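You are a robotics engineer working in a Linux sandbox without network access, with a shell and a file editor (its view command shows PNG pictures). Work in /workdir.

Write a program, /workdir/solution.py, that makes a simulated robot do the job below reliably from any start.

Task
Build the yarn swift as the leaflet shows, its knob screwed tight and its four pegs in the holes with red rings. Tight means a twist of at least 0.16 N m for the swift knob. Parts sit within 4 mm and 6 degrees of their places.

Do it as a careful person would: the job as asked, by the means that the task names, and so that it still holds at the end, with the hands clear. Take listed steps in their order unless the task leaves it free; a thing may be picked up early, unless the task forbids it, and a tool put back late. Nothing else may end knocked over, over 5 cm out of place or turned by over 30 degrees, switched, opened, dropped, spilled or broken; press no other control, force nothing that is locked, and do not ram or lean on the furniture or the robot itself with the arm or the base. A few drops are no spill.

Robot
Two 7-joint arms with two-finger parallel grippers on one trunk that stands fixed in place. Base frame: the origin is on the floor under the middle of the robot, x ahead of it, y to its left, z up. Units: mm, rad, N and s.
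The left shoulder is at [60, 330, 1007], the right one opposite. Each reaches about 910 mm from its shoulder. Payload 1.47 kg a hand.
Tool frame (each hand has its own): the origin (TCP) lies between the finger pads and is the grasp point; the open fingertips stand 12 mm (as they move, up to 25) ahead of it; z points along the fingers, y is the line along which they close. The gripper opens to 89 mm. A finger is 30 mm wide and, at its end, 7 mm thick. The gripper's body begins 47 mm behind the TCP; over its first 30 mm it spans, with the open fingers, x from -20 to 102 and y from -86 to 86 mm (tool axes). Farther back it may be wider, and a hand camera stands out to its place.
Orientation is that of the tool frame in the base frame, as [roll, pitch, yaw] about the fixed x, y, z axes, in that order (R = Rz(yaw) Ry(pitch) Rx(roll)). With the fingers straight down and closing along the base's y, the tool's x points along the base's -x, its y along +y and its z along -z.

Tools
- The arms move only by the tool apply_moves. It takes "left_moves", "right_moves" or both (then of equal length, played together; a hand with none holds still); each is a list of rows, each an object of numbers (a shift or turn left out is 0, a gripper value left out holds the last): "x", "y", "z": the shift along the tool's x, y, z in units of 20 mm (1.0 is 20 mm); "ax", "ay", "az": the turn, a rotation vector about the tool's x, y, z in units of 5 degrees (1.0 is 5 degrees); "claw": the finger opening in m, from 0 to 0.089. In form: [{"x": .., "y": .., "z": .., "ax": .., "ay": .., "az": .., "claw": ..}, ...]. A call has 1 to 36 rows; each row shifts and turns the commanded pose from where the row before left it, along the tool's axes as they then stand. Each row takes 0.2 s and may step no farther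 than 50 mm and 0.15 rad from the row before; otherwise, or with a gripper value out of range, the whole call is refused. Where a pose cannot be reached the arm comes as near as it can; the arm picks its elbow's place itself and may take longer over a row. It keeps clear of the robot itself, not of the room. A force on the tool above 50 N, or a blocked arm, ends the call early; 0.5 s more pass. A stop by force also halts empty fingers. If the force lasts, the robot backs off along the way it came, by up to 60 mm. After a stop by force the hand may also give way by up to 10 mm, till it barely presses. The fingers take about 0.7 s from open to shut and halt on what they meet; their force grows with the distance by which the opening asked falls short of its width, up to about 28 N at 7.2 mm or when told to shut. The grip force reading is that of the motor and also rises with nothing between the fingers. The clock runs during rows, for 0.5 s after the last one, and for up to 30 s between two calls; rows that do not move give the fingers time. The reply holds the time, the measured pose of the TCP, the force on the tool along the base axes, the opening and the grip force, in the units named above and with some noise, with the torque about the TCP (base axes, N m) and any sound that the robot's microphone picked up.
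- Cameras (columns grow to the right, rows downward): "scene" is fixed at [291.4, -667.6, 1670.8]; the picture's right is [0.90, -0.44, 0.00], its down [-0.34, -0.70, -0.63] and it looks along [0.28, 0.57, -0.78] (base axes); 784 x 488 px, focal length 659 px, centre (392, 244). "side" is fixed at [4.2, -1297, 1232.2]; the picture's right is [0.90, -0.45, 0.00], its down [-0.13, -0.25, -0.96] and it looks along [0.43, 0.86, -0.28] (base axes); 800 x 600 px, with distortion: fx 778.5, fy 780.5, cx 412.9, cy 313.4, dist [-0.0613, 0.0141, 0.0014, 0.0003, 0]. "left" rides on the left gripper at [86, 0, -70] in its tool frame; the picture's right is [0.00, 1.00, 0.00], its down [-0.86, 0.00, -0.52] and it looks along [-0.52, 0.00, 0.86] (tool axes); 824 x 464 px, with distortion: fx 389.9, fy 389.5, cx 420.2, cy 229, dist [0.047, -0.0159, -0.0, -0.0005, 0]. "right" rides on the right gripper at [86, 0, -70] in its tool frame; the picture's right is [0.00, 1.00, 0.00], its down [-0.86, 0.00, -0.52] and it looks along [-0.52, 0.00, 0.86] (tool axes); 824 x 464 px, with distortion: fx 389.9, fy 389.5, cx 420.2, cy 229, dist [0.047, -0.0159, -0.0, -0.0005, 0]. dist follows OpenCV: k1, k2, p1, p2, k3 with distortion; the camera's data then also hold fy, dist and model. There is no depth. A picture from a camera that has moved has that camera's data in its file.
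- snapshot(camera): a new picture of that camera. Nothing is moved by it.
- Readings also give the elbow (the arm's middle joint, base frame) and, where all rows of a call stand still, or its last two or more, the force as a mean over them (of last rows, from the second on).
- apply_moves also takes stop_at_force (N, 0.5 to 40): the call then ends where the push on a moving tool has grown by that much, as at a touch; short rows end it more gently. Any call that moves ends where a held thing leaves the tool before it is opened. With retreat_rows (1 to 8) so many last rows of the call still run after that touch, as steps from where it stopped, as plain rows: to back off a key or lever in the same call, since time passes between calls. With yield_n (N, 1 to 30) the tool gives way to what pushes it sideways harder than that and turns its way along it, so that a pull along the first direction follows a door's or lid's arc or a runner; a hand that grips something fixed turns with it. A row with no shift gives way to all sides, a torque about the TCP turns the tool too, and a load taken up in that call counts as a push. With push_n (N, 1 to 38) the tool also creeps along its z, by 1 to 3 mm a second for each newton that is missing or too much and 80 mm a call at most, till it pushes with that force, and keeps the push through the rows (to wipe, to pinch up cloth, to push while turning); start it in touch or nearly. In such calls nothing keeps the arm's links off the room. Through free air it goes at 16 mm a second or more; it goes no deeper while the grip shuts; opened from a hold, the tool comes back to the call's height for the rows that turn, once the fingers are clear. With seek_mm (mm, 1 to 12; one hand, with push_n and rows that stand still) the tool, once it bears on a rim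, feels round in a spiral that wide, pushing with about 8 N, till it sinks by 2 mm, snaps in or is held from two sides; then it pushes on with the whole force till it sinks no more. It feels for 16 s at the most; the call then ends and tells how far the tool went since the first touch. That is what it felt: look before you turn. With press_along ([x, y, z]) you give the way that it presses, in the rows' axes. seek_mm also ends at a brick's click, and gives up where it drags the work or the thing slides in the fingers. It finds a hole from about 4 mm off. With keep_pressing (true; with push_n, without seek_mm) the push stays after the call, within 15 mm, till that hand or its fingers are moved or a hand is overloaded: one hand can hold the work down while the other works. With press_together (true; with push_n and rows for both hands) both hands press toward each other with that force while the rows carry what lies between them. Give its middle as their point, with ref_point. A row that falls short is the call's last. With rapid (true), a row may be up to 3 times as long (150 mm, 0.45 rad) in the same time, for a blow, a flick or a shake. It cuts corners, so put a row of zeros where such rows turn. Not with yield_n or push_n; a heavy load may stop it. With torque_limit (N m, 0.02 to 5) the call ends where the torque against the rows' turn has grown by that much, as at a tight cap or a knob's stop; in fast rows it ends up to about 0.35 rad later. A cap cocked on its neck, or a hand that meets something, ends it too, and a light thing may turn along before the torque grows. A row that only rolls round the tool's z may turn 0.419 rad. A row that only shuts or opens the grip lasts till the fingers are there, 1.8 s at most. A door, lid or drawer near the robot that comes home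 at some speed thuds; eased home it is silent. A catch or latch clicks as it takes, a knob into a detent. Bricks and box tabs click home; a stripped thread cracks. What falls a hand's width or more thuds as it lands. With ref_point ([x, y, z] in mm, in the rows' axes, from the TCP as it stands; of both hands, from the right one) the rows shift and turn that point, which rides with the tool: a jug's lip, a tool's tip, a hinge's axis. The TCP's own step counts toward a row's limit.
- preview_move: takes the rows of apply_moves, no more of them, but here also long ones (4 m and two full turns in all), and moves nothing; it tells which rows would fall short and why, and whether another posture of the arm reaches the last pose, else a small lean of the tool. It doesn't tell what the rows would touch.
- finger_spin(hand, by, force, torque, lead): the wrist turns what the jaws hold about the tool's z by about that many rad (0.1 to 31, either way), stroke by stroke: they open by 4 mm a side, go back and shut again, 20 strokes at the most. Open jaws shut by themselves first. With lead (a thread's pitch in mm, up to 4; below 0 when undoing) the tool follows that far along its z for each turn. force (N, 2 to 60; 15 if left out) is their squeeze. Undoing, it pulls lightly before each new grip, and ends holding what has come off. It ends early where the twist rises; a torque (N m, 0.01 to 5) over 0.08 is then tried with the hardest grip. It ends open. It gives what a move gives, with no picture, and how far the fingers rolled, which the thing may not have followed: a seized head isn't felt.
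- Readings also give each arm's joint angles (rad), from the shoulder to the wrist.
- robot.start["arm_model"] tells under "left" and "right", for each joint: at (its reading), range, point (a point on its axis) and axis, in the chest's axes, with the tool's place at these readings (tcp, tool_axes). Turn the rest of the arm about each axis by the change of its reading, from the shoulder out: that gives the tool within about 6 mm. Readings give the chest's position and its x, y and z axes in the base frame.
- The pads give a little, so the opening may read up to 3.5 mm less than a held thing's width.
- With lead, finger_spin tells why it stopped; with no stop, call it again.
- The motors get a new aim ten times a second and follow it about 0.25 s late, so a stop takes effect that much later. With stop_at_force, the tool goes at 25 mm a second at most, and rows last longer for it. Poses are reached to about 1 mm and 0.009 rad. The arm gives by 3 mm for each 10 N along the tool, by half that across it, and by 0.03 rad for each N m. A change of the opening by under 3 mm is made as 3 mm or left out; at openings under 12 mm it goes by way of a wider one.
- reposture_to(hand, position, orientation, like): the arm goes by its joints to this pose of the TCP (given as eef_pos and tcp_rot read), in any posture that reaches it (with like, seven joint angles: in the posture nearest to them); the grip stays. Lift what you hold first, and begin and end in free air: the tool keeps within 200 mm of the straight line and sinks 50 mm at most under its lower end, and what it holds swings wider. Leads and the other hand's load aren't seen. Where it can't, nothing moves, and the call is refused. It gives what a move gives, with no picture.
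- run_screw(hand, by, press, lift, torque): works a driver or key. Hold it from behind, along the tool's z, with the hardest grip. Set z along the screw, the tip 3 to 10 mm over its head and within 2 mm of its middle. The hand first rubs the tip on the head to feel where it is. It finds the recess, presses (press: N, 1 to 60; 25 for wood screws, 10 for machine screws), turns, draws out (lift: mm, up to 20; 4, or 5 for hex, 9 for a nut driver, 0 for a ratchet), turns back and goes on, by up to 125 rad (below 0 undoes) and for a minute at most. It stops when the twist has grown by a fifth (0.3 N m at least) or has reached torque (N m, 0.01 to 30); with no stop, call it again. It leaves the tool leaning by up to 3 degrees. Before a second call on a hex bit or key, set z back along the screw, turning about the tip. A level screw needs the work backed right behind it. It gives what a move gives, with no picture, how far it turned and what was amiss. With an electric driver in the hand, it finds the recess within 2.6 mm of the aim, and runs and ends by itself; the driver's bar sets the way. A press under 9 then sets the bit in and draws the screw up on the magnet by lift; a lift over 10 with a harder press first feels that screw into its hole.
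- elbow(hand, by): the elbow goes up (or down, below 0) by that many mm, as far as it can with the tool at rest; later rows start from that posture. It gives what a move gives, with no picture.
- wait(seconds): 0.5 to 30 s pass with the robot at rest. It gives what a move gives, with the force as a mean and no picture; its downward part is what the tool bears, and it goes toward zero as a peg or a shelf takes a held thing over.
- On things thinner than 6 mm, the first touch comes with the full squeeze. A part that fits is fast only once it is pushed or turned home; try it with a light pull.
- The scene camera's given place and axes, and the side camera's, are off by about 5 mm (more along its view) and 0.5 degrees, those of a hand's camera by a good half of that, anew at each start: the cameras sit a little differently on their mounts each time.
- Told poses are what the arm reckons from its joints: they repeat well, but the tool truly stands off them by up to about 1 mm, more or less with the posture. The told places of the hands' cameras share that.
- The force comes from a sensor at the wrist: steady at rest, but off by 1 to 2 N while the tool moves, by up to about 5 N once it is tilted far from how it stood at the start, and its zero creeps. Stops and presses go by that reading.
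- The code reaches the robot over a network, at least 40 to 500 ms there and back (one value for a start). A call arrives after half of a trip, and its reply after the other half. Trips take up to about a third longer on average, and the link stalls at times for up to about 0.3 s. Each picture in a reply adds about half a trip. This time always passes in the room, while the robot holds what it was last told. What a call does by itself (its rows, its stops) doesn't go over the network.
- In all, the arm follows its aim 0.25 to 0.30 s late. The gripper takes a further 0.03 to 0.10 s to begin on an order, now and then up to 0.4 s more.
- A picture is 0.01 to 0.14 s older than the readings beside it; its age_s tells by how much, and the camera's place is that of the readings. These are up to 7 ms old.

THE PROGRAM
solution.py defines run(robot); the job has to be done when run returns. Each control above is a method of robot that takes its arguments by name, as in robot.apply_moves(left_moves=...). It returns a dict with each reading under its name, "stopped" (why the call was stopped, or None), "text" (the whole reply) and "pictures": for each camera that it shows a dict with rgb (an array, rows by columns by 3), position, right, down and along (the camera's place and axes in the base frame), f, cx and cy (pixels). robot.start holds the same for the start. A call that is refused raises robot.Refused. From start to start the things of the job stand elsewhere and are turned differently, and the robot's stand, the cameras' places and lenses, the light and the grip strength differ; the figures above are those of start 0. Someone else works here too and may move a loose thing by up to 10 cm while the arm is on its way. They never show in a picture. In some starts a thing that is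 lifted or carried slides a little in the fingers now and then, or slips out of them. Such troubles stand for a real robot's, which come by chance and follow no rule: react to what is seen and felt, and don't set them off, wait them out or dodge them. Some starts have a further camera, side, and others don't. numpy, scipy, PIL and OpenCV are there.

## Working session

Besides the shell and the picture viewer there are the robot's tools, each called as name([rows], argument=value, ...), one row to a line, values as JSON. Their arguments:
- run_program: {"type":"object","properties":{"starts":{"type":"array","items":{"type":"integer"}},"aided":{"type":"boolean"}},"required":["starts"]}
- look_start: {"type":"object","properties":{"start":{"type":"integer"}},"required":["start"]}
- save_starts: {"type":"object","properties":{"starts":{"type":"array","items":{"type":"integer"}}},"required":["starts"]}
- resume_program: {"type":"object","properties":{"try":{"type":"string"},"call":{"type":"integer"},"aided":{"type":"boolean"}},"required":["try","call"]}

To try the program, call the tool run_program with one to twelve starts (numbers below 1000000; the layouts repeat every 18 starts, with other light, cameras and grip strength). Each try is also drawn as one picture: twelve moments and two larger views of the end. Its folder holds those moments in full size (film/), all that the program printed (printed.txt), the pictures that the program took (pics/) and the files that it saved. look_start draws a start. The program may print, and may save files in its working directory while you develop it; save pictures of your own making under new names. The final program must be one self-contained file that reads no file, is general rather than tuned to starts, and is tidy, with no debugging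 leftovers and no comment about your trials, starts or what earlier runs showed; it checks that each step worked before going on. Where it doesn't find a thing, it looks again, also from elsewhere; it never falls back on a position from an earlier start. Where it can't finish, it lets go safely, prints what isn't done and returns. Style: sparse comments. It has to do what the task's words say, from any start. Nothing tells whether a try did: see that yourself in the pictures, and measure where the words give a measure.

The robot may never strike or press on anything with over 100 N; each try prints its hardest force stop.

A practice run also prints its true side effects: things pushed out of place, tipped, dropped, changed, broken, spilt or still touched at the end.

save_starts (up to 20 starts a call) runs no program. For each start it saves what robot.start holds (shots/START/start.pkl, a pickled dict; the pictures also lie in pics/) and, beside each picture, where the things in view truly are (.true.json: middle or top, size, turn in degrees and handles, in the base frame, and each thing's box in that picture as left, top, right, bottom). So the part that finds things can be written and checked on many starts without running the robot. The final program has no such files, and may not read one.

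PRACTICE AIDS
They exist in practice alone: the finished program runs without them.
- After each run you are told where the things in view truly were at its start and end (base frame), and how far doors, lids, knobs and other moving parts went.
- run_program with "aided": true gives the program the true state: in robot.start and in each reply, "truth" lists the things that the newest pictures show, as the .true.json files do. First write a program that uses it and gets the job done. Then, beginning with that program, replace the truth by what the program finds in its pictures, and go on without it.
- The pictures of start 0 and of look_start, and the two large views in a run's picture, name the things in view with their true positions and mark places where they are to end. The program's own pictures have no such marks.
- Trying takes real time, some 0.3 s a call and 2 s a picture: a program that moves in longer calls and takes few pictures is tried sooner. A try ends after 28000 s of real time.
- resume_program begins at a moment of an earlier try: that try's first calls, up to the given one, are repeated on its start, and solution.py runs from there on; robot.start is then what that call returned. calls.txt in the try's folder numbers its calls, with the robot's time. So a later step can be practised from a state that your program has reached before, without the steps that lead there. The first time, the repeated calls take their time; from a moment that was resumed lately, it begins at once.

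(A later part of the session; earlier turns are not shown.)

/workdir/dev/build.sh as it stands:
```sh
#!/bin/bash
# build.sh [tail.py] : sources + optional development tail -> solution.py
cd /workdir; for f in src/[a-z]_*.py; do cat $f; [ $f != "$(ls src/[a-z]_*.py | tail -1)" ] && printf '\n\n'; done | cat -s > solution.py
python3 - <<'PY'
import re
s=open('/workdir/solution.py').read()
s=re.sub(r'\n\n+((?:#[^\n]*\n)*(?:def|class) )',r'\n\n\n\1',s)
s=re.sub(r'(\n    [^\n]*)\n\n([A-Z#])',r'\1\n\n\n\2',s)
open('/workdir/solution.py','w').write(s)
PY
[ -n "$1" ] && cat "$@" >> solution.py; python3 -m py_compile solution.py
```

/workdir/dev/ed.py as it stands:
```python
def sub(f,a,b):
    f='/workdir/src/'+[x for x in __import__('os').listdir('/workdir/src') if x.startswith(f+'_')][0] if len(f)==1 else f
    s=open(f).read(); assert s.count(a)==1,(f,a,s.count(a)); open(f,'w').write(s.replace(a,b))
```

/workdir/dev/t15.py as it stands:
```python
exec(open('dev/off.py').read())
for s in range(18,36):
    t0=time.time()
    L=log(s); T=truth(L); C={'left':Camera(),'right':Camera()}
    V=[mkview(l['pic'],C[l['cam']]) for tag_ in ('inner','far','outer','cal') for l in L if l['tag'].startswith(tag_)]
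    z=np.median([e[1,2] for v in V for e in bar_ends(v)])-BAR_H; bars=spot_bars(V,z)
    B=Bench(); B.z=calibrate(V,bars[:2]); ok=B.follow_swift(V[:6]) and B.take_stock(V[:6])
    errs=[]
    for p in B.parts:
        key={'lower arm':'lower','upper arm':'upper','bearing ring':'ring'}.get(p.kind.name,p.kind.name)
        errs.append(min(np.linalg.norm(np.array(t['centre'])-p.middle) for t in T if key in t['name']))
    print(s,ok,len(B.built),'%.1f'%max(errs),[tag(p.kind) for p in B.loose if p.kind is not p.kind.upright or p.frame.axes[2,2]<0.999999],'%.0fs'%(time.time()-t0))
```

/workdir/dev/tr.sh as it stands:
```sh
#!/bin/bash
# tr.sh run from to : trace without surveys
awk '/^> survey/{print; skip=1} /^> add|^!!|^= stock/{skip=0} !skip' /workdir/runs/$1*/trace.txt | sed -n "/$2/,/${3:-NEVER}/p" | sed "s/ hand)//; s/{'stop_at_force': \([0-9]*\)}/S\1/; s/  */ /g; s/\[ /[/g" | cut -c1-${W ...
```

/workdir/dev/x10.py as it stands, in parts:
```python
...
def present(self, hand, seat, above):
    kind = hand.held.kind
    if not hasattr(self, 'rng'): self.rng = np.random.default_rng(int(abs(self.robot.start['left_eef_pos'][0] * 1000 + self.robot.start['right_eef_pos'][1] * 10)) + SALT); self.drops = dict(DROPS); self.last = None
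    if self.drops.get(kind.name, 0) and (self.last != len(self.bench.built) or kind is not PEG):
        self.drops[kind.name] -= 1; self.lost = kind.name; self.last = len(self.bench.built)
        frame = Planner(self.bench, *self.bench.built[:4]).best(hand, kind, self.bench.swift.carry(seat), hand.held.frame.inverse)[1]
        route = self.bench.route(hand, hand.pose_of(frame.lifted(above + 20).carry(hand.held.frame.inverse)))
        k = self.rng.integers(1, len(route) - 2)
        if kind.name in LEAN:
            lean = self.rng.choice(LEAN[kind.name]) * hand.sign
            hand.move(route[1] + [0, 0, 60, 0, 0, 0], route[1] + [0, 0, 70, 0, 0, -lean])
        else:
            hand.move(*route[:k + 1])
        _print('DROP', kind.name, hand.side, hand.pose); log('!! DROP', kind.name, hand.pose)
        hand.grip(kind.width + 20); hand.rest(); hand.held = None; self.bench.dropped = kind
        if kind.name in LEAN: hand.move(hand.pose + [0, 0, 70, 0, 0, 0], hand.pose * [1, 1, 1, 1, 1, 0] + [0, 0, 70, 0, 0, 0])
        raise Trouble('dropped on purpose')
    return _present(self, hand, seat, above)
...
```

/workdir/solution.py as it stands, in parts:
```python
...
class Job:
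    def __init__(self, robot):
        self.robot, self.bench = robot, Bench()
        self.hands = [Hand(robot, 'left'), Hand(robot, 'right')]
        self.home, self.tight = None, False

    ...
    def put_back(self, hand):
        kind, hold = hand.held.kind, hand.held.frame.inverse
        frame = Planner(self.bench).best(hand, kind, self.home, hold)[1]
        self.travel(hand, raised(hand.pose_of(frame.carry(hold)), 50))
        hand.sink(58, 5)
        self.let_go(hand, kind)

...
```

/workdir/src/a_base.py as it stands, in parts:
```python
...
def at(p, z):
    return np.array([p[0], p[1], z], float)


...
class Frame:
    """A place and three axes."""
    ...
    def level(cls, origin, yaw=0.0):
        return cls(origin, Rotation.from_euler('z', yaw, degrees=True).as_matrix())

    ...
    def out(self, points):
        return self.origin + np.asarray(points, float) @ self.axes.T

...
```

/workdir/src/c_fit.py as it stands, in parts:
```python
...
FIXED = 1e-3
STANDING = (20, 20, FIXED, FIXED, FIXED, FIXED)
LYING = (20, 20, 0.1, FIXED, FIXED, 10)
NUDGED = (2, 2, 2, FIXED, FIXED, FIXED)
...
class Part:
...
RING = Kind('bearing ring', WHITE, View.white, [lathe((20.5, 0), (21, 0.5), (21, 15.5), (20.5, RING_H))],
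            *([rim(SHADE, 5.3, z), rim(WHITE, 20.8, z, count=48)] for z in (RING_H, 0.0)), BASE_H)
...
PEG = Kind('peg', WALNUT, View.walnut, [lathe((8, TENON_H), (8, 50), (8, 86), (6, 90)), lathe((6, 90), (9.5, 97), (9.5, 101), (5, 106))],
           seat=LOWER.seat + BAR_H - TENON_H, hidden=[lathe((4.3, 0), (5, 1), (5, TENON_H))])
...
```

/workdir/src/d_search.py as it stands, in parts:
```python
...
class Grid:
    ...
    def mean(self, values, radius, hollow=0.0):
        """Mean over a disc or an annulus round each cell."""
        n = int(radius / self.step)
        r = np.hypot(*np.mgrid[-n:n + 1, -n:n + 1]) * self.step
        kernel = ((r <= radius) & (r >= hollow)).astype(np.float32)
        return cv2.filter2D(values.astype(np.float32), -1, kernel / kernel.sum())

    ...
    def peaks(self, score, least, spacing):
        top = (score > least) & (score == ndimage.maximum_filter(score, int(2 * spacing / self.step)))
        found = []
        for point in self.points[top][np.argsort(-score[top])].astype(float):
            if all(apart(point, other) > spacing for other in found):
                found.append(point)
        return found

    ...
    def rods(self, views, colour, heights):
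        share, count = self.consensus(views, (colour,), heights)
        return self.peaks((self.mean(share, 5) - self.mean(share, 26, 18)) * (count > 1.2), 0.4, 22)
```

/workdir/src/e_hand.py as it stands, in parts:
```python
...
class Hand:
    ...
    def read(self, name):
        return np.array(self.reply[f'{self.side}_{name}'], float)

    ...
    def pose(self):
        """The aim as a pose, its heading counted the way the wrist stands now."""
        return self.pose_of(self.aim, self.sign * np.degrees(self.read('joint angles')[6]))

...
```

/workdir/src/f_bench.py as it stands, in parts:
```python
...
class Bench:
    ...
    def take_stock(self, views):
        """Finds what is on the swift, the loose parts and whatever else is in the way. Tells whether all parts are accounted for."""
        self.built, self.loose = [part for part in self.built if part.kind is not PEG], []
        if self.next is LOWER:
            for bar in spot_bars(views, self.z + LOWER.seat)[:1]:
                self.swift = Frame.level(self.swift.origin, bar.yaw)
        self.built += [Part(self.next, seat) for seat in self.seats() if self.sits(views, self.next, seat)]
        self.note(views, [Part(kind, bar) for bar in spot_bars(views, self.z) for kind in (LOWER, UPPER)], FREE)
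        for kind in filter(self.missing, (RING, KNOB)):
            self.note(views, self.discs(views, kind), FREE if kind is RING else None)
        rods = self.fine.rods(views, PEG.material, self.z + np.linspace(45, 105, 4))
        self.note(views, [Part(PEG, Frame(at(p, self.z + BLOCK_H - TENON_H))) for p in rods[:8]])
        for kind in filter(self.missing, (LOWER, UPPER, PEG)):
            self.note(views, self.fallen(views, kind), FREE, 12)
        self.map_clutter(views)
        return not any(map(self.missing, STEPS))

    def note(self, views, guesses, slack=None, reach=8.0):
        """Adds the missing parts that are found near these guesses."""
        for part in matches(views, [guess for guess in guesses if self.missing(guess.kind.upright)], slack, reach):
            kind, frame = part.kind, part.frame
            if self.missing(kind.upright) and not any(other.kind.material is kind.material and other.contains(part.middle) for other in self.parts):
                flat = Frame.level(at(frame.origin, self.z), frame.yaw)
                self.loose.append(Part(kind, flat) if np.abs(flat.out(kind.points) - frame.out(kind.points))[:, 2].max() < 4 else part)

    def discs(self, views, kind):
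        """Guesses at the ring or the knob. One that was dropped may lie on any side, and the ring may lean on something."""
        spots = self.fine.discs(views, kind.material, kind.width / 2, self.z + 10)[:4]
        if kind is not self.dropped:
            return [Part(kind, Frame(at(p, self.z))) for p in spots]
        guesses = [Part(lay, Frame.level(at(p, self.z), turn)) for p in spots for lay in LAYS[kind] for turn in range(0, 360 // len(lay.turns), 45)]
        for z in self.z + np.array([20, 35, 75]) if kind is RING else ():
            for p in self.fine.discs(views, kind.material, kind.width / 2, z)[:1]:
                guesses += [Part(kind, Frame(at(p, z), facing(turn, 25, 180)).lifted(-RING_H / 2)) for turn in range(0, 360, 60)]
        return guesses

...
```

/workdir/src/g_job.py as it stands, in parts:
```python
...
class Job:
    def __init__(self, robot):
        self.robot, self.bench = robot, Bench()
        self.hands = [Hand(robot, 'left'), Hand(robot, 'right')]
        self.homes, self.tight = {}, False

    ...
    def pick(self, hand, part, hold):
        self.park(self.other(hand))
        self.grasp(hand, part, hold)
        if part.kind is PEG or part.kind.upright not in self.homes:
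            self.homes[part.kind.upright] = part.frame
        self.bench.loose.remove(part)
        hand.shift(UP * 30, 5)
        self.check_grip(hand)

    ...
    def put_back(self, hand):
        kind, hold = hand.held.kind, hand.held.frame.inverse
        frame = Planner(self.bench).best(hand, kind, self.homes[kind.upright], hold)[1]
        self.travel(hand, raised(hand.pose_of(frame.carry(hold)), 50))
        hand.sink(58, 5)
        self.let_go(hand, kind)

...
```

```bash
cd /workdir; python3 - <<'E'
exec(open('dev/ed.py').read())
sub('d',"""        return self.peaks((self.mean(share, 5) - self.mean(share, 26, 18)) * (count > 1.2), 0.4, 22)""",
"""        return self.peaks((self.mean(share, 5) - self.mean(share, 26, 18)) * (count > 1.2) * (share > 0.7), 0.4, 22)""")
sub('f',"""        for z in self.z + np.array([20, 35, 75]) if kind is RING else ():
            for p in self.fine.discs(views, kind.material, kind.width / 2, z)[:1]:
""","""        for z in self.z + np.array([22, 40, 75]) if kind is RING else ():
            for p in self.fine.discs(views, kind.material, kind.width / 2, z)[:5]:
""")
sub('f',"for p in rods[:8]])","for p in rods[:8]], LEANING)")
sub('c',"LYING = (","LEANING = (20, 20, FIXED, 5, 5, FIXED)\nLYING = (")
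sub('f',"""                flat = Frame.level(at(frame.origin, self.z), frame.yaw)
                self.loose.append(Part(kind, flat) if np.abs(flat.out(kind.points) - frame.out(kind.points))[:, 2].max() < 4 else part)
""","""                level = Frame.level(at(part.middle, frame.origin[2] if kind is PEG else self.z), frame.yaw)
                self.loose.append(Part(kind, level) if np.abs(level.out(kind.points) - frame.out(kind.points)).max() < 4 else part)
""")
E
python3 dev/t20.py 040_start14 040_start12 035 > /tmp/o1.txt 2>&1 & python3 dev/t15.py > /tmp/o2.txt 2>&1; wait; cat /tmp/o1.txt /tmp/o2.txt
```

```text
040_start14 0 12 1 True [] [] 5s
040_start14 14 20 1 True [] ['bearing ring e=1 tilt 0/180 at [ 537. -215.  729.]'] 7s
040_start14 22 28 1 True [] [] 8s
040_start14 34 40 2 True [] ['lower arm/1 e=2 tilt 18/104 at [652.  36. 758.]'] 4s
040_start14 45 51 2 True [] ['lower arm e=1 tilt 6/6 at [467.  68. 738.]'] 2s
040_start14 57 63 3 True [] ['peg e=2 tilt 10/10 at [ 616. -266.  783.]', 'upper arm/2 e=1 tilt 14/165 at [ 596. -236.  765.]'] 3s
040_start14 68 74 3 False ['knob'] ['peg e=2 tilt 10/11 at [ 617. -266.  783.]', 'upper arm/1 e=1 tilt 23/100 at [521. -87. 779.]'] 3s
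040_start14 68 80 3 False ['knob'] ['peg e=1 tilt 10/11 at [ 617. -266.  783.]', 'upper arm/1 e=1 tilt 22/100 at [521. -87. 779.]'] 6s
040_start14 68 86 3 False ['knob'] ['peg e=2 tilt 10/11 at [ 617. -266.  783.]', 'upper arm/1 e=1 tilt 22/100 at [521. -87. 778.]'] 9s
040_start12 0 12 1 True [] [] 5s
040_start12 14 20 1 True [] ['bearing ring e=1 tilt 15/16 at [ 533. -106.  755.]'] 7s
040_start12 22 28 1 True [] [] 8s
040_start12 34 40 2 True [] [] 3s
040_start12 42 48 2 True [] ['lower arm/2 e=0 tilt 13/164 at [613. -33. 750.]'] 4s
040_start12 57 63 3 True [] ['upper arm/2 e=1 tilt 9/172 at [ 577. -201.  753.]'] 3s
040_start12 68 74 3 False ['upper arm'] [] 3s
040_start12 68 80 3 False ['upper arm'] [] 5s
040_start12 68 86 3 False ['upper arm'] [] 7s
040_start12 86 92 3 False ['upper arm'] [] 3s
040_start12 86 98 3 False ['upper arm'] [] 4s
040_start12 86 104 3 False ['upper arm'] [] 7s
040_start12 104 110 3 False ['upper arm'] [] 3s
040_start12 104 116 3 False ['upper arm'] [] 4s
040_start12 104 122 3 False ['upper arm'] [] 7s
035_start44 0 12 1 True [] [] 5s
035_start50 0 12 1 True [] [] 5s
035_start50 14 20 1 True [] [] 8s
035_start69 0 12 1 True [] [] 5s
035_start71 0 12 1 True [] [] 4s
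035_start72 0 12 1 True [] [] 4s
035_start73 0 12 1 True [] [] 4s
035_start73 21 27 3 True [] [] 2s
18 True 1 2.4 [] 4s
19 True 1 2.2 [] 3s
20 True 1 3.8 ['bearing ring'] 4s
21 True 1 1.5 [] 3s
22 True 1 1.8 [] 3s
23 True 1 1.9 [] 4s
24 True 1 1.9 [] 3s
25 True 1 1.9 [] 3s
26 True 1 2.3 [] 3s
27 True 1 2.1 [] 3s
28 True 1 4.0 [] 3s
29 True 1 2.1 [] 3s
30 True 1 3.0 [] 3s
31 True 1 1.7 [] 3s
32 True 1 0.9 [] 3s
33 True 1 2.0 [] 3s
34 True 1 2.6 [] 3s
35 True 1 2.0 [] 3s
```

```bash
cd /workdir; python3 - <<'E'
exec(open('dev/ed.py').read())
sub('f',"FREE if kind is RING else None)","FREE if kind is RING is self.dropped else None)")
sub('g',"self.homes, self.tight = {}, False","self.home, self.tight = None, False")
sub('g',"""        if part.kind is PEG or part.kind.upright not in self.homes:
            self.homes[part.kind.upright] = part.frame
""","""        if part.kind.upright is PEG or part.kind.upright is not self.bench.dropped:
            self.home = part.frame
""")
sub('g',"self.homes[kind.upright], hold)[1]","self.home, hold)[1]")
sub('dev/x10.py',"    if self.drops.get(kind.name, 0) and (","    if self.drops.get(kind.name, 0) and hand.pose[2] < 960 and (")
E
python3 dev/t15.py | tr '\n' ';'; dev/build.sh dev/trace.py dev/x10.py
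```

```text
18 True 1 2.4 [] 3s;19 True 1 2.2 [] 3s;20 True 1 3.4 [] 4s;21 True 1 1.5 [] 4s;22 True 1 1.8 [] 4s;23 True 1 1.9 [] 4s;24 True 1 1.9 [] 3s;25 True 1 1.9 [] 3s;26 True 1 2.3 [] 3s;27 True 1 2.1 [] 3s;28 True 1 4.1 [] 3s;29 True 1 2.1 [] 3s;30 True 1 3.0 [] 3s;31 True 1 1.6 [] 3s;32 True 1 0.9 [] 3s;33 True 1 2.0 [] 3s;34 True 1 2.6 [] 3s;35 True 1 2.0 [] 3s;
```

run_program(starts=[10,11,13,15], aided=true)

```text
start 10: the program ran to its end; ended at 1629 s after 772 calls; force stops 0; side effects: swift peg1 on the floor; picture: runs/041_start10/film.png
truly, at the start (base frame, mm): swift base middle [674.0, -105.0, 758.0], turned 133.0 degrees; bearing ring middle [494.0, -62.0, 728.0], turned 142.0 degrees; lower swift arm middle [597.0, 143.0, 730.0], turned -3.0 degrees; upper swift arm middle [619.0, -400.0, 730.0], turned -9.0 degrees; swift peg middle [533.0, 53.0, 783.0], turned -74.0 degrees; swift peg middle [595.0, 70.0, 783.0], turned -74.0 degrees; swift peg middle [605.0, -281.0, 783.0], turned -84.0 degrees; swift peg middle [668.0, -274.0, 783.0], turned -84.0 degrees; swift knob middle [487.0, -202.0, 729.0], turned 165.0 degrees; peg block middle [564.0, 62.0, 732.0], turned -74.0 degrees; peg block middle [637.0, -278.0, 732.0], turned -84.0 degrees
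truly, at the end (base frame, mm): swift base middle [674.0, -105.0, 758.0], turned 133.0 degrees; bearing ring middle [674.0, -105.0, 758.0], turned -163.0 degrees; lower swift arm middle [674.0, -105.0, 776.0], turned -39.0 degrees; upper swift arm middle [674.0, -105.0, 776.0], turned -129.0 degrees; swift peg middle [533.0, 53.0, 783.0], turned -74.0 degrees; swift peg middle [551.0, 268.0, 9.0], turned -38.0 degrees; swift peg middle [607.0, -293.0, 786.0], turned -73.0 degrees; swift peg middle [668.0, -274.0, 783.0], turned -84.0 degrees; swift knob middle [487.0, -101.0, 729.0], turned -106.0 degrees; peg block middle [637.0, -278.0, 732.0], turned -84.0 degrees; peg block middle [564.0, 62.0, 732.0], turned -74.0 degrees; leaflet middle [959.0, -100.0, 853.0], turned -86.0 degrees; braiding stand leg middle [680.0, -521.0, 821.0], turned -90.0 degrees; braiding stand leg middle [740.0, -521.0, 821.0], turned -90.0 degrees; leg block middle [710.0, -555.0, 733.0], turned -90.0 degrees
795.0], -43, 69)]
Setback: the lower arm is not in the fingers.
  truth [('bearing ring', [674.0, -105.0, 758.0], -163.0, 180), ('lower swift arm', [712.0, 11.0, 745.0], -36.0, 8), ('swift peg', [551.0, 268.0, 9.0], -38.0, 89)] found [('lower arm', [713.0, 10.0, 746.0], 144, 9), ('peg/0', [809.0, -58.0, 744.0], -32, 72)]
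Setback: the lower arm is not in the fingers.
  truth [('bearing ring', [674.0, -105.0, 758.0], -163.0, 180), ('lower swift arm', [712.0, 12.0, 745.0], -36.0, 8), ('swift peg', [551.0, 268.0, 9.0], -38.0, 89)] found [('lower arm', [712.0, 12.0, 746.0], 144, 9), ('peg/0', [795.0, -46.0, 786.0], -39, 71)]
DROP lower arm left [632.8 -16.3 884.6 -34.3  18.1  -3.2]
Setback: dropped on purpose.
  truth [('bearing ring', [674.0, -105.0, 758.0], -163.0, 180), ('lower swift arm', [697.0, -40.0, 750.0], -28.0, 16), ('swift peg', [551.0, 268.0, 9.0], -38.0, 89)] found [('lower arm', [698.0, -40.0, 748.0], 153, 3), ('peg/0', [792.0, -78.0, 793.0], -48, 69)]
DROP upper arm right [ 616.8 -263.3  882.9   20.3    0.     0. ]
Setback: dropped on purpose.
  truth [('bearing ring', [674.0, -105.0, 758.0], -163.0, 180), ('lower swift arm', [675.0, -105.0, 778.0], -39.0, 5), ('upper swift arm', [648.0, -244.0, 771.0], 20.0, 92), ('swift peg', [551.0, 268.0, 9.0], -38.0, 89), ('swift peg', [606.0, -294.0, 786.0], -73.0, 17)] found [('upper arm/1', [622.0, -254.0, 768.0], 20, 10), ('peg/0', [756.0, -176.0, 827.0], -27, 79)]
Setback: the upper arm is not between the fingers.
  truth [('bearing ring', [674.0, -105.0, 758.0], -163.0, 180), ('upper swift arm', [618.0, -399.0, 734.0], -9.0, 90), ('swift peg', [551.0, 268.0, 9.0], -38.0, 89), ('swift peg', [606.0, -294.0, 786.0], -73.0, 17)] found [('upper arm/1', [618.0, -399.0, 735.0], 171, 0), ('peg/0', [773.0, -184.0, 743.0], 138, 82)]
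Setback: the seat of the upper arm is out of reach.
  truth [('bearing ring', [674.0, -105.0, 758.0], -163.0, 180), ('upper swift arm', [479.0, -228.0, 741.0], 171.0, 7), ('swift peg', [551.0, 268.0, 9.0], -38.0, 89), ('swift peg', [607.0, -294.0, 786.0], -73.0, 17)] found [('upper arm', [479.0, -228.0, 742.0], -9, 7)]
DROP upper arm right [ 437.5 -222.   848.9   -9.7   16.9    2.8]
Setback: dropped on purpose.
  truth [('bearing ring', [674.0, -105.0, 758.0], -163.0, 180), ('upper swift arm', [482.0, -216.0, 730.0], 173.0, 0), ('swift peg', [551.0, 268.0, 9.0], -38.0, 89), ('swift peg', [607.0, -293.0, 786.0], -73.0, 15)] found [('upper arm', [483.0, -216.0, 731.0], -7, 0)]
enough

start 11: the program ran to its end; ended at 447 s after 257 calls; force stops 0; side effects: none; picture: runs/041_start11/film.png
truly, at the start (base frame, mm): swift base middle [548.0, -60.0, 758.0], turned -87.0 degrees; bearing ring middle [583.0, 198.0, 728.0], turned -33.0 degrees; lower swift arm middle [661.0, 18.0, 730.0], turned 89.0 degrees; upper swift arm middle [554.0, -301.0, 730.0], turned -169.0 degrees; swift peg middle [470.0, 90.0, 783.0], turned -74.0 degrees; swift peg middle [532.0, 108.0, 783.0], turned -74.0 degrees; swift peg middle [547.0, -205.0, 783.0], turned -91.0 degrees; swift peg middle [611.0, -206.0, 783.0], turned -91.0 degrees; swift knob middle [389.0, 59.0, 729.0], turned 27.0 degrees; peg block middle [501.0, 99.0, 732.0], turned -74.0 degrees; peg block middle [579.0, -205.0, 732.0], turned -91.0 degrees; braiding stand leg middle [630.0, -471.0, 821.0], turned -90.0 degrees
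truly, at the end (base frame, mm): swift base middle [548.0, -60.0, 758.0], turned -87.0 degrees; bearing ring middle [569.0, 118.0, 742.0], turned -89.0 degrees; lower swift arm middle [661.0, 18.0, 730.0], turned 89.0 degrees; upper swift arm middle [554.0, -301.0, 730.0], turned -169.0 degrees; swift peg middle [470.0, 90.0, 783.0], turned -74.0 degrees; swift peg middle [532.0, 108.0, 783.0], turned -74.0 degrees; swift peg middle [547.0, -205.0, 783.0], turned -91.0 degrees; swift peg middle [611.0, -206.0, 783.0], turned -91.0 degrees; swift knob middle [389.0, 59.0, 729.0], turned 27.0 degrees; braiding stand top middle [480.0, -505.0, 743.0], turned -90.0 degrees; braiding stand leg middle [630.0, -471.0, 821.0], turned -90.0 degrees; braiding stand leg middle [630.0, -539.0, 821.0], turned -90.0 degrees; rest block middle [480.0, -505.0, 727.0], turned -90.0 degrees; braiding stand leg middle [690.0, -471.0, 821.0], turned -90.0 degrees; braiding stand leg middle [690.0, -539.0, 821.0], turned -90.0 degrees; large counterweight middle [415.0, -680.0, 726.0], turned -90.0 degrees
DROP bearing ring left [573.2 119.2 882.1   2.   -0.   -0. ]
Setback: dropped on purpose.
  truth [('bearing ring', [569.0, 118.0, 742.0], -89.0, 123)] found [('bearing ring', [570.0, 117.0, 743.0], -55, 12)]
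Setback: the bearing ring is not between the fingers.
  truth [('bearing ring', [569.0, 118.0, 742.0], -89.0, 123)] found [('bearing ring', [570.0, 117.0, 744.0], 132, 24)]
Setback: the bearing ring is not where it was.
  truth [('bearing ring', [569.0, 118.0, 742.0], -89.0, 123)] found [('bearing ring', [570.0, 117.0, 743.0], -44, 12)]
Setback: the bearing ring is not where it was.
  truth [('bearing ring', [569.0, 118.0, 742.0], -89.0, 123)] found [('bearing ring', [570.0, 117.0, 743.0], 129, 21)]
Setback: the bearing ring is not where it was.
  truth [('bearing ring', [569.0, 118.0, 742.0], -89.0, 123)] found [('bearing ring', [570.0, 118.0, 744.0], 131, 22)]
Setback: the bearing ring is not where it was.
Not done: bearing ring not on, lower arm not on, upper arm not on, knob not on, peg not on, peg not on, peg not on, peg not on, knob not tight

start 13: the program ran to its end; ended at 1263 s after 688 calls; force stops 0; side effects: none; picture: runs/041_start13/film.png
truly, at the start (base frame, mm): swift base middle [570.0, 32.0, 758.0], turned -74.0 degrees; bearing ring middle [706.0, 91.0, 728.0], turned -126.0 degrees; lower swift arm middle [603.0, 293.0, 730.0], turned 0.0 degrees; upper swift arm middle [562.0, -236.0, 730.0], turned -179.0 degrees; swift peg middle [567.0, 221.0, 783.0], turned -113.0 degrees; swift peg middle [626.0, 197.0, 783.0], turned -113.0 degrees; swift peg middle [638.0, -111.0, 783.0], turned -92.0 degrees; swift peg middle [702.0, -113.0, 783.0], turned -92.0 degrees; swift knob middle [559.0, -107.0, 729.0], turned -2.0 degrees; peg block middle [670.0, -112.0, 732.0], turned -92.0 degrees; peg block middle [596.0, 209.0, 732.0], turned -113.0 degrees; braiding stand leg middle [680.0, -371.0, 821.0], turned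 -90.0 degrees; braiding stand top middle [530.0, -405.0, 743.0], turned -90.0 degrees; rest block middle [530.0, -405.0, 727.0], turned -90.0 degrees; braiding stand leg middle [740.0, -371.0, 821.0], turned -90.0 degrees; braiding stand leg middle [680.0, -439.0, 821.0], turned -90.0 degrees
truly, at the end (base frame, mm): swift base middle [570.0, 32.0, 758.0], turned -74.0 degrees; bearing ring middle [571.0, 32.0, 758.0], turned 155.0 degrees; lower swift arm middle [570.0, 32.0, 776.0], turned -35.0 degrees; upper swift arm middle [570.0, 32.0, 776.0], turned 55.0 degrees; swift peg middle [503.0, -64.0, 825.0], turned -158.0 degrees; swift peg middle [637.0, 127.0, 825.0], turned -68.0 degrees; swift peg middle [474.0, 99.0, 825.0], turned -67.0 degrees; swift peg middle [710.0, -131.0, 786.0], turned -107.0 degrees; swift knob middle [570.0, 32.0, 796.0], turned -96.0 degrees; braiding stand top middle [530.0, -405.0, 743.0], turned -90.0 degrees; large counterweight middle [465.0, -580.0, 726.0], turned -90.0 degrees; rest block middle [530.0, -405.0, 727.0], turned -90.0 degrees; braiding stand leg middle [680.0, -439.0, 821.0], turned -90.0 degrees; braiding stand leg middle [680.0, -371.0, 821.0], turned -90.0 degrees; braiding stand leg middle [740.0, -439.0, 821.0], turned -90.0 degrees; braiding stand base middle [630.0, -625.0, 747.0], turned -90.0 degrees
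DROP bearing ring left [624.6  55.4 842.8 -26.   -0.    0. ]
Setback: dropped on purpose.
  truth [('bearing ring', [706.0, 9.0, 728.0], 154.0, 180)] found [('bearing ring', [707.0, 9.0, 730.0], -2, 0)]
DROP bearing ring left [703.9   9.6 797.8 -22.2  10.    0. ]
Setback: dropped on purpose.
  truth [('bearing ring', [703.0, 2.0, 728.0], 151.0, 180)] found [('bearing ring', [704.0, 2.0, 730.0], -5, 0)]
DROP lower arm left [618.3 139.6 883.  -18.9   0.    0. ]
Setback: dropped on purpose.
  truth [('bearing ring', [570.0, 32.0, 758.0], 155.0, 180), ('lower swift arm', [584.0, 150.0, 730.0], -19.0, 0)] found [('lower arm', [584.0, 150.0, 732.0], 161, 0)]
DROP lower arm left [512.8  72.3 852.8 -35.   20.   -0. ]
Setback: dropped on purpose.
  truth [('bearing ring', [570.0, 32.0, 758.0], 155.0, 180), ('lower swift arm', [570.0, 32.0, 776.0], -35.0, 0)] found []
DROP upper arm right [ 533.4 -156.1  882.3   18.6    0.    -0. ]
Setback: dropped on purpose.
  truth [('bearing ring', [570.0, 32.0, 758.0], 155.0, 180), ('upper swift arm', [613.0, -172.0, 755.0], -138.0, 146), ('swift peg', [712.0, -130.0, 786.0], -107.0, 24)] found [('upper arm/2', [614.0, -172.0, 756.0], -138, 23)]
Setback: the peg is not between the fingers.
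  truth [('bearing ring', [571.0, 32.0, 758.0], 155.0, 180), ('upper swift arm', [570.0, 32.0, 776.0], 55.0, 0), ('swift peg', [710.0, -131.0, 786.0], -107.0, 24)] found []
Setback: the peg is not where it was.
  truth [('bearing ring', [571.0, 32.0, 758.0], 155.0, 180), ('upper swift arm', [570.0, 32.0, 776.0], 55.0, 0), ('swift peg', [710.0, -131.0, 786.0], -107.0, 24)] found []
Setback: the peg is not where it was.
  truth [('bearing ring', [571.0, 32.0, 758.0], 155.0, 180), ('upper swift arm', [570.0, 32.0, 776.0], 55.0, 0), ('swift peg', [710.0, -131.0, 786.0], -107.0, 24)] found []
Setback: the peg is not where it was.
  truth [('bearing ring', [571.0, 32.0, 758.0], 155.0, 180), ('upper swift arm', [570.0, 32.0, 776.0], 55.0, 0), ('swift peg', [710.0, -131.0, 786.0], -107.0, 24)] found []
Setback: the peg is not between the fingers.
  truth [('bearing ring', [571.0, 32.0, 758.0], 155.0, 180), ('upper swift arm', [570.0, 32.0, 776.0], 55.0, 0), ('swift peg', [710.0, -131.0, 786.0], -107.0, 24)] found []
Setback: the peg is not where it was.
Not done: peg not on

start 15: the program ran to its end; ended at 1207 s after 536 calls; force stops 0; side effects: none; picture: runs/041_start15/film.png
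truly, at the start (base frame, mm): swift base middle [554.0, -72.0, 758.0], turned 10.0 degrees; bearing ring middle [437.0, -267.0, 728.0], turned 168.0 degrees; lower swift arm middle [561.0, 207.0, 730.0], turned -4.0 degrees; upper swift arm middle [569.0, -357.0, 730.0], turned -169.0 degrees; swift peg middle [631.0, 93.0, 783.0], turned -80.0 degrees; swift peg middle [694.0, 104.0, 783.0], turned -80.0 degrees; swift peg middle [536.0, -241.0, 783.0], turned -76.0 degrees; swift peg middle [599.0, -226.0, 783.0], turned -76.0 degrees; swift knob middle [401.0, 17.0, 729.0], turned 53.0 degrees; peg block middle [663.0, 99.0, 732.0], turned -80.0 degrees; peg block middle [568.0, -233.0, 732.0], turned -76.0 degrees; braiding stand leg middle [630.0, -471.0, 821.0], turned -90.0 degrees
truly, at the end (base frame, mm): swift base middle [553.0, -72.0, 758.0], turned 5.0 degrees; bearing ring middle [553.0, -72.0, 758.0], turned -4.0 degrees; lower swift arm middle [553.0, -72.0, 776.0], turned 37.0 degrees; upper swift arm middle [553.0, -72.0, 776.0], turned 127.0 degrees; swift peg middle [483.0, 21.0, 825.0], turned -87.0 degrees; swift peg middle [459.0, -143.0, 825.0], turned -113.0 degrees; swift peg middle [623.0, -166.0, 825.0], turned -64.0 degrees; swift peg middle [646.0, -2.0, 825.0], turned -65.0 degrees; swift knob middle [553.0, -72.0, 796.0], turned 50.0 degrees; braiding stand top middle [480.0, -505.0, 743.0], turned -90.0 degrees; braiding stand leg middle [630.0, -471.0, 821.0], turned -90.0 degrees; braiding stand leg middle [630.0, -539.0, 821.0], turned -90.0 degrees; rest block middle [480.0, -505.0, 727.0], turned -90.0 degrees; braiding stand leg middle [690.0, -471.0, 821.0], turned -90.0 degrees; braiding stand leg middle [690.0,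 -539.0, 821.0], turned -90.0 degrees; large counterweight middle [415.0, -680.0, 726.0], turned -90.0 degrees
DROP bearing ring right [ 447.8 -248.7  807.7  -33.6   -0.    -0. ]
Setback: dropped on purpose.
  truth [('bearing ring', [452.0, -245.0, 728.0], 174.0, 0)] found [('bearing ring', [452.0, -244.0, 729.0], -21, 0)]
DROP bearing ring left [ 523.  -124.1  841.9  -67.9   -0.    -0. ]
Setback: dropped on purpose.
  truth [('bearing ring', [487.0, -187.0, 728.0], 66.0, 180)] found [('bearing ring', [487.0, -186.0, 729.0], 5, 0)]
DROP lower arm left [525.4 160.  882.9 -13.1   0.    0. ]
Setback: dropped on purpose.
  truth [('bearing ring', [554.0, -72.0, 758.0], 1.0, 180), ('lower swift arm', [566.0, 151.0, 730.0], 3.0, 180)] found [('lower arm/2', [566.0, 152.0, 731.0], 3, 0)]
DROP upper arm right [ 531.9 -256.8  882.1   -9.6    0.    -0. ]
Setback: dropped on purpose.
  truth [('bearing ring', [554.0, -72.0, 758.0], 1.0, 180), ('upper swift arm', [560.0, -290.0, 750.0], 148.0, 171)] found [('upper arm/2', [560.0, -290.0, 750.0], 148, 8)]
  truth [('bearing ring', [553.0, -72.0, 758.0], -4.0, 180), ('upper swift arm', [553.0, -72.0, 776.0], 127.0, 0)] found []
The swift is built, its knob is tight and its four pegs are in the red-ringed holes.
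```

```bash
cd /workdir; cut -c1-260 runs/041_start10/printed.txt | head -12; W=190 dev/tr.sh 041_start10 '!! DROP lower' '!! DROP upper' | grep -v -e swing -e agree | head -70
```

```text
Setback: the bearing ring is not in the fingers.
DROP bearing ring right [629.9 -94.4 841.5   6.7  -0.    0. ]
Setback: dropped on purpose.
  truth [('bearing ring', [623.0, -89.0, 751.0], -168.0, 16)] found [('bearing ring', [623.0, -89.0, 753.0], -62, 15)]
DROP bearing ring right [ 667.  -106.3  849.3   26.8   19.2   -0.1]
Setback: dropped on purpose.
  truth [('bearing ring', [625.0, -105.0, 753.0], 96.0, 164)] found [('bearing ring', [625.0, -105.0, 754.0], -61, 16)]
DROP lower arm left [636.7 -50.4 883.8 -39.7  10.    0. ]
Setback: dropped on purpose.
  truth [('bearing ring', [674.0, -105.0, 758.0], -163.0, 180), ('lower swift arm', [714.0, 0.0, 751.0], -29.0, 38), ('swift peg', [551.0, 268.0, 9.0], -38.0, 89)] found [('lower arm/2', [715.0, 2.0, 750.0], -29, 13), ('peg/0', [800.0, -53.0, 795.0], -43, 69)]
Setback: the lower arm is not in the fingers.
  truth [('bearing ring', [674.0, -105.0, 758.0], -163.0, 180), ('lower swift arm', [712.0, 11.0, 745.0], -36.0, 8), ('swift peg', [551.0, 268.0, 9.0], -38.0, 89)] found [('lower arm', [713.0, 10.0, 746.0], 144, 9), ('peg/0', [809.0, -58.0, 744.0], -32, 72)]
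!! DROP lower arm [636.7 -50.4 883.8 -39.7 10. 0. ]
 #230 488s l [638.8 -50.3 882.8] F [-0.1 0.3 -0.5] op 48.4 
!! Setback: dropped on purpose.
 #232 493s l [639.8 -50.6 1016.9] F [-0.1 0. -0.2] op 48.4 
 #234 499s l [399.9 479.7 1039.6] F [0.1 0.3 -0.1] op 48.4 
> survey (after call 234)
= stock 6 2 [('upper arm', [619.0, -399.0, 731.0], 170), ('knob', [488.0, -202.0, 730.0], 0), ('peg', [534.0, 52.0, 784.0], 0), ('peg', [605.0, -281.0, 784.0], 0), ('peg', [669.0, -275.0, 78
> add lower arm (after call 262)
> pick right (after call 262)
 #264 559s r [669.5 4.2 849.9] F [0.3 0.6 -0.4] op 42.1 
 pic 49 call 266 j [0.4 0.8 0.1 1.2 0.1 1. 0.9]
 fit lower arm/2 1 [717.3 3.6 740.1] -29.3 moved [1.6 0.7 -0. ] lean 12.8 56/117
 #267 562s r [671.1 4.5 849.8] F [0.1 0.4 -0.1] op 42.1 
 #268 571s r [672.9 20. 780. ] F [0.1 0.6 0. ] op 42.1 S6 
 #269 573s r [673.1 22.4 770. ] F [0.2 0.4 0. ] op 42.1 S6 
 pic 50 call 271 j [0.4 1. 0.1 1.2 0.1 0.9 0.9]
 #272 577s r [672.8 22.2 770.1] F [-0.1 0.3 0.2] op 33.5 
!! Setback: the lower arm is not in the fingers.
 #273 579s r [673.2 22.1 904.9] F [0.3 0.5 0. ] op 0.0 row 4 (right: the held thing left the tool 
 #275 584s r [399.9 -480.2 1039.5] F [-0. 0.4 0.1] op 0.0 
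> survey (after call 275)
= stock 6 2 [('lower arm', [713.0, 10.0, 746.0], 144), ('upper arm', [619.0, -399.0, 731.0], 170), ('knob', [488.0, -202.0, 730.0], 0), ('peg', [534.0, 52.0, 784.0], 0), ('peg', [605.0, -281
> add lower arm (after call 303)
> pick left (after call 303)
 #305 644s l [693.9 41.6 849.8] F [0.1 0.2 -0.1] op 42.1 
 pic 57 call 307 j [0.2 0.7 0.2 1.4 0.1 0.8 -0.3]
 fit lower arm 1 [711.9 9.4 736.2] -36.1 moved [0.3 -0.1 0.2] lean 9.2 192/204
 #308 647s l [694.7 41.4 849.5] F [-0.1 0.1 -0. ] op 42.1 
 #309 656s l [682.9 37.9 781.2] F [-0.1 0.2 0.2] op 42.1 S6 
 #310 658s l [681.9 37.2 771.5] F [-0. 0.3 0.1] op 42.1 S6 
 pic 58 call 312 j [0.2 0.8 0.2 1.5 0.1 0.6 -0.3]
 #313 662s l [682. 37.2 771.7] F [-0.2 -0. 0.3] op 28.1 
 #314 664s l [681.5 37.4 799.3] F [-0.3 0.4 0. ] op 0.0 row 6 (left: the held thing left the tool 
!! Setback: the lower arm is not in the fingers.
 #315 666s l [681.6 37.7 1020.5] F [-0.2 0.4 0.7] op 0.0 
 #317 672s l [399.9 480.1 1040.1] F [0. 0.2 0.2] op 0.0 
> survey (after call 317)
= stock 6 2 [('lower arm', [712.0, 12.0, 746.0], 144), ('upper arm', [619.0, -399.0, 731.0], 170), ('knob', [488.0, -202.0, 730.0], 0), ('peg', [534.0, 52.0, 784.0], 0), ('peg', [605.0, -281
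> add lower arm (after call 345)
> pick left (after call 345)
 #347 728s l [670. 59.8 851. ] F [0.1 -0.1 0.1] op 41.6 
 pic 65 call 349 j [0.2 0.6 0.3 1.6 0.1 0.7 -0.3]
 fit lower arm 1 [710.6 11.3 736.1] -36.1 moved [-0.1 -0.2 0.1] lean 9.0 191/208
 #350 732s l [670.2 59.9 851.4] F [-0.2 -0.1 0.4] op 41.6 
 #351 740s l [659.3 56.5 782.8] F [-0.2 0.1 0.5] op 41.6 S6 
 #352 743s l [656.8 56.2 773.5] F [0. -0. 0.4] op 41.6 S6 
 pic 66 call 354 j [0.2 0.7 0.3 1.7 0.1 0.5 -0.3]
 #355 746s l [656.9 56.2 773.7] F [0. -0.1 0.6] op 28.1 
 #356 749s l [656.9 56.2 803.4] F [-0.2 0. -0.8] op 28.1 
 #357 751s l [631.2 -15.2 885.8] F [-0.2 0.1 -0.7] op 28.1 
!! DROP lower arm [632.8 -16.3 884.6 -34.3 18.1 -3.2]
 #358 753s l [631.1 -14.9 885.5] F [-0.1 0.1 -0. ] op 47.6 heard: thud
!! Setback: dropped on purpose.
 #360 756s l [630.5 -15.4 1021.5] F [0. -0.4 0.7] op 47.6 
 #362 760s l [400.1 480.2 1039.9] F [0.2 -0.1 0.2] op 47.6 
> survey (after call 362)
= stock 6 2 [('upper arm', [619.0, -399.0, 731.0], 170), ('lower arm', [698.0, -40.0, 748.0], 153), ('knob', [488.0, -202.0, 730.0], 0), ('peg', [535.0, 52.0, 784.0], 0), ('peg', [605.0, -28
> add lower arm (after call 390)
> pick left (after call 390)
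 #392 820s l [639.9 -5.1 851.9] F [-0.1 0.1 0.4] op 41.6 
 pic 73 call 394 j [0.5 0.6 0. 1.7 0. 0.6 0. ]
 fit lower arm 1 [695.1 -40.2 738.4] -28.7 moved [-1.9 -0.9 0.1] lean 3.2 74/208
 #395 824s l [639.1 -3.5 851.8] F [-0.2 0.1 0.5] op 41.6 
 #396 832s l [635.1 -5.6 778.8] F [-0.4 -0.1 0.5] op 41.6 S6 
 #397 834s l [634.8 -5.4 770.5] F [-0. -0.1 0.5] op 41.6 S6 
 pic 74 call 399 j [0.5 0.7 0. 1.7 0. 0.4 -0. ]
 #400 838s l [635.2 -5.2 771.3] F [0.3 1.1 1. ] op 28.1 
 #401 841s l [635.5 -5.3 800.3] F [-0.3 -0.1 -0.7] op 28.1 
> present left (after call 401)
 #402 844s l [622.4 -60.4 854.1] F [-0.1 0.5 0.5] op 28.1 
```

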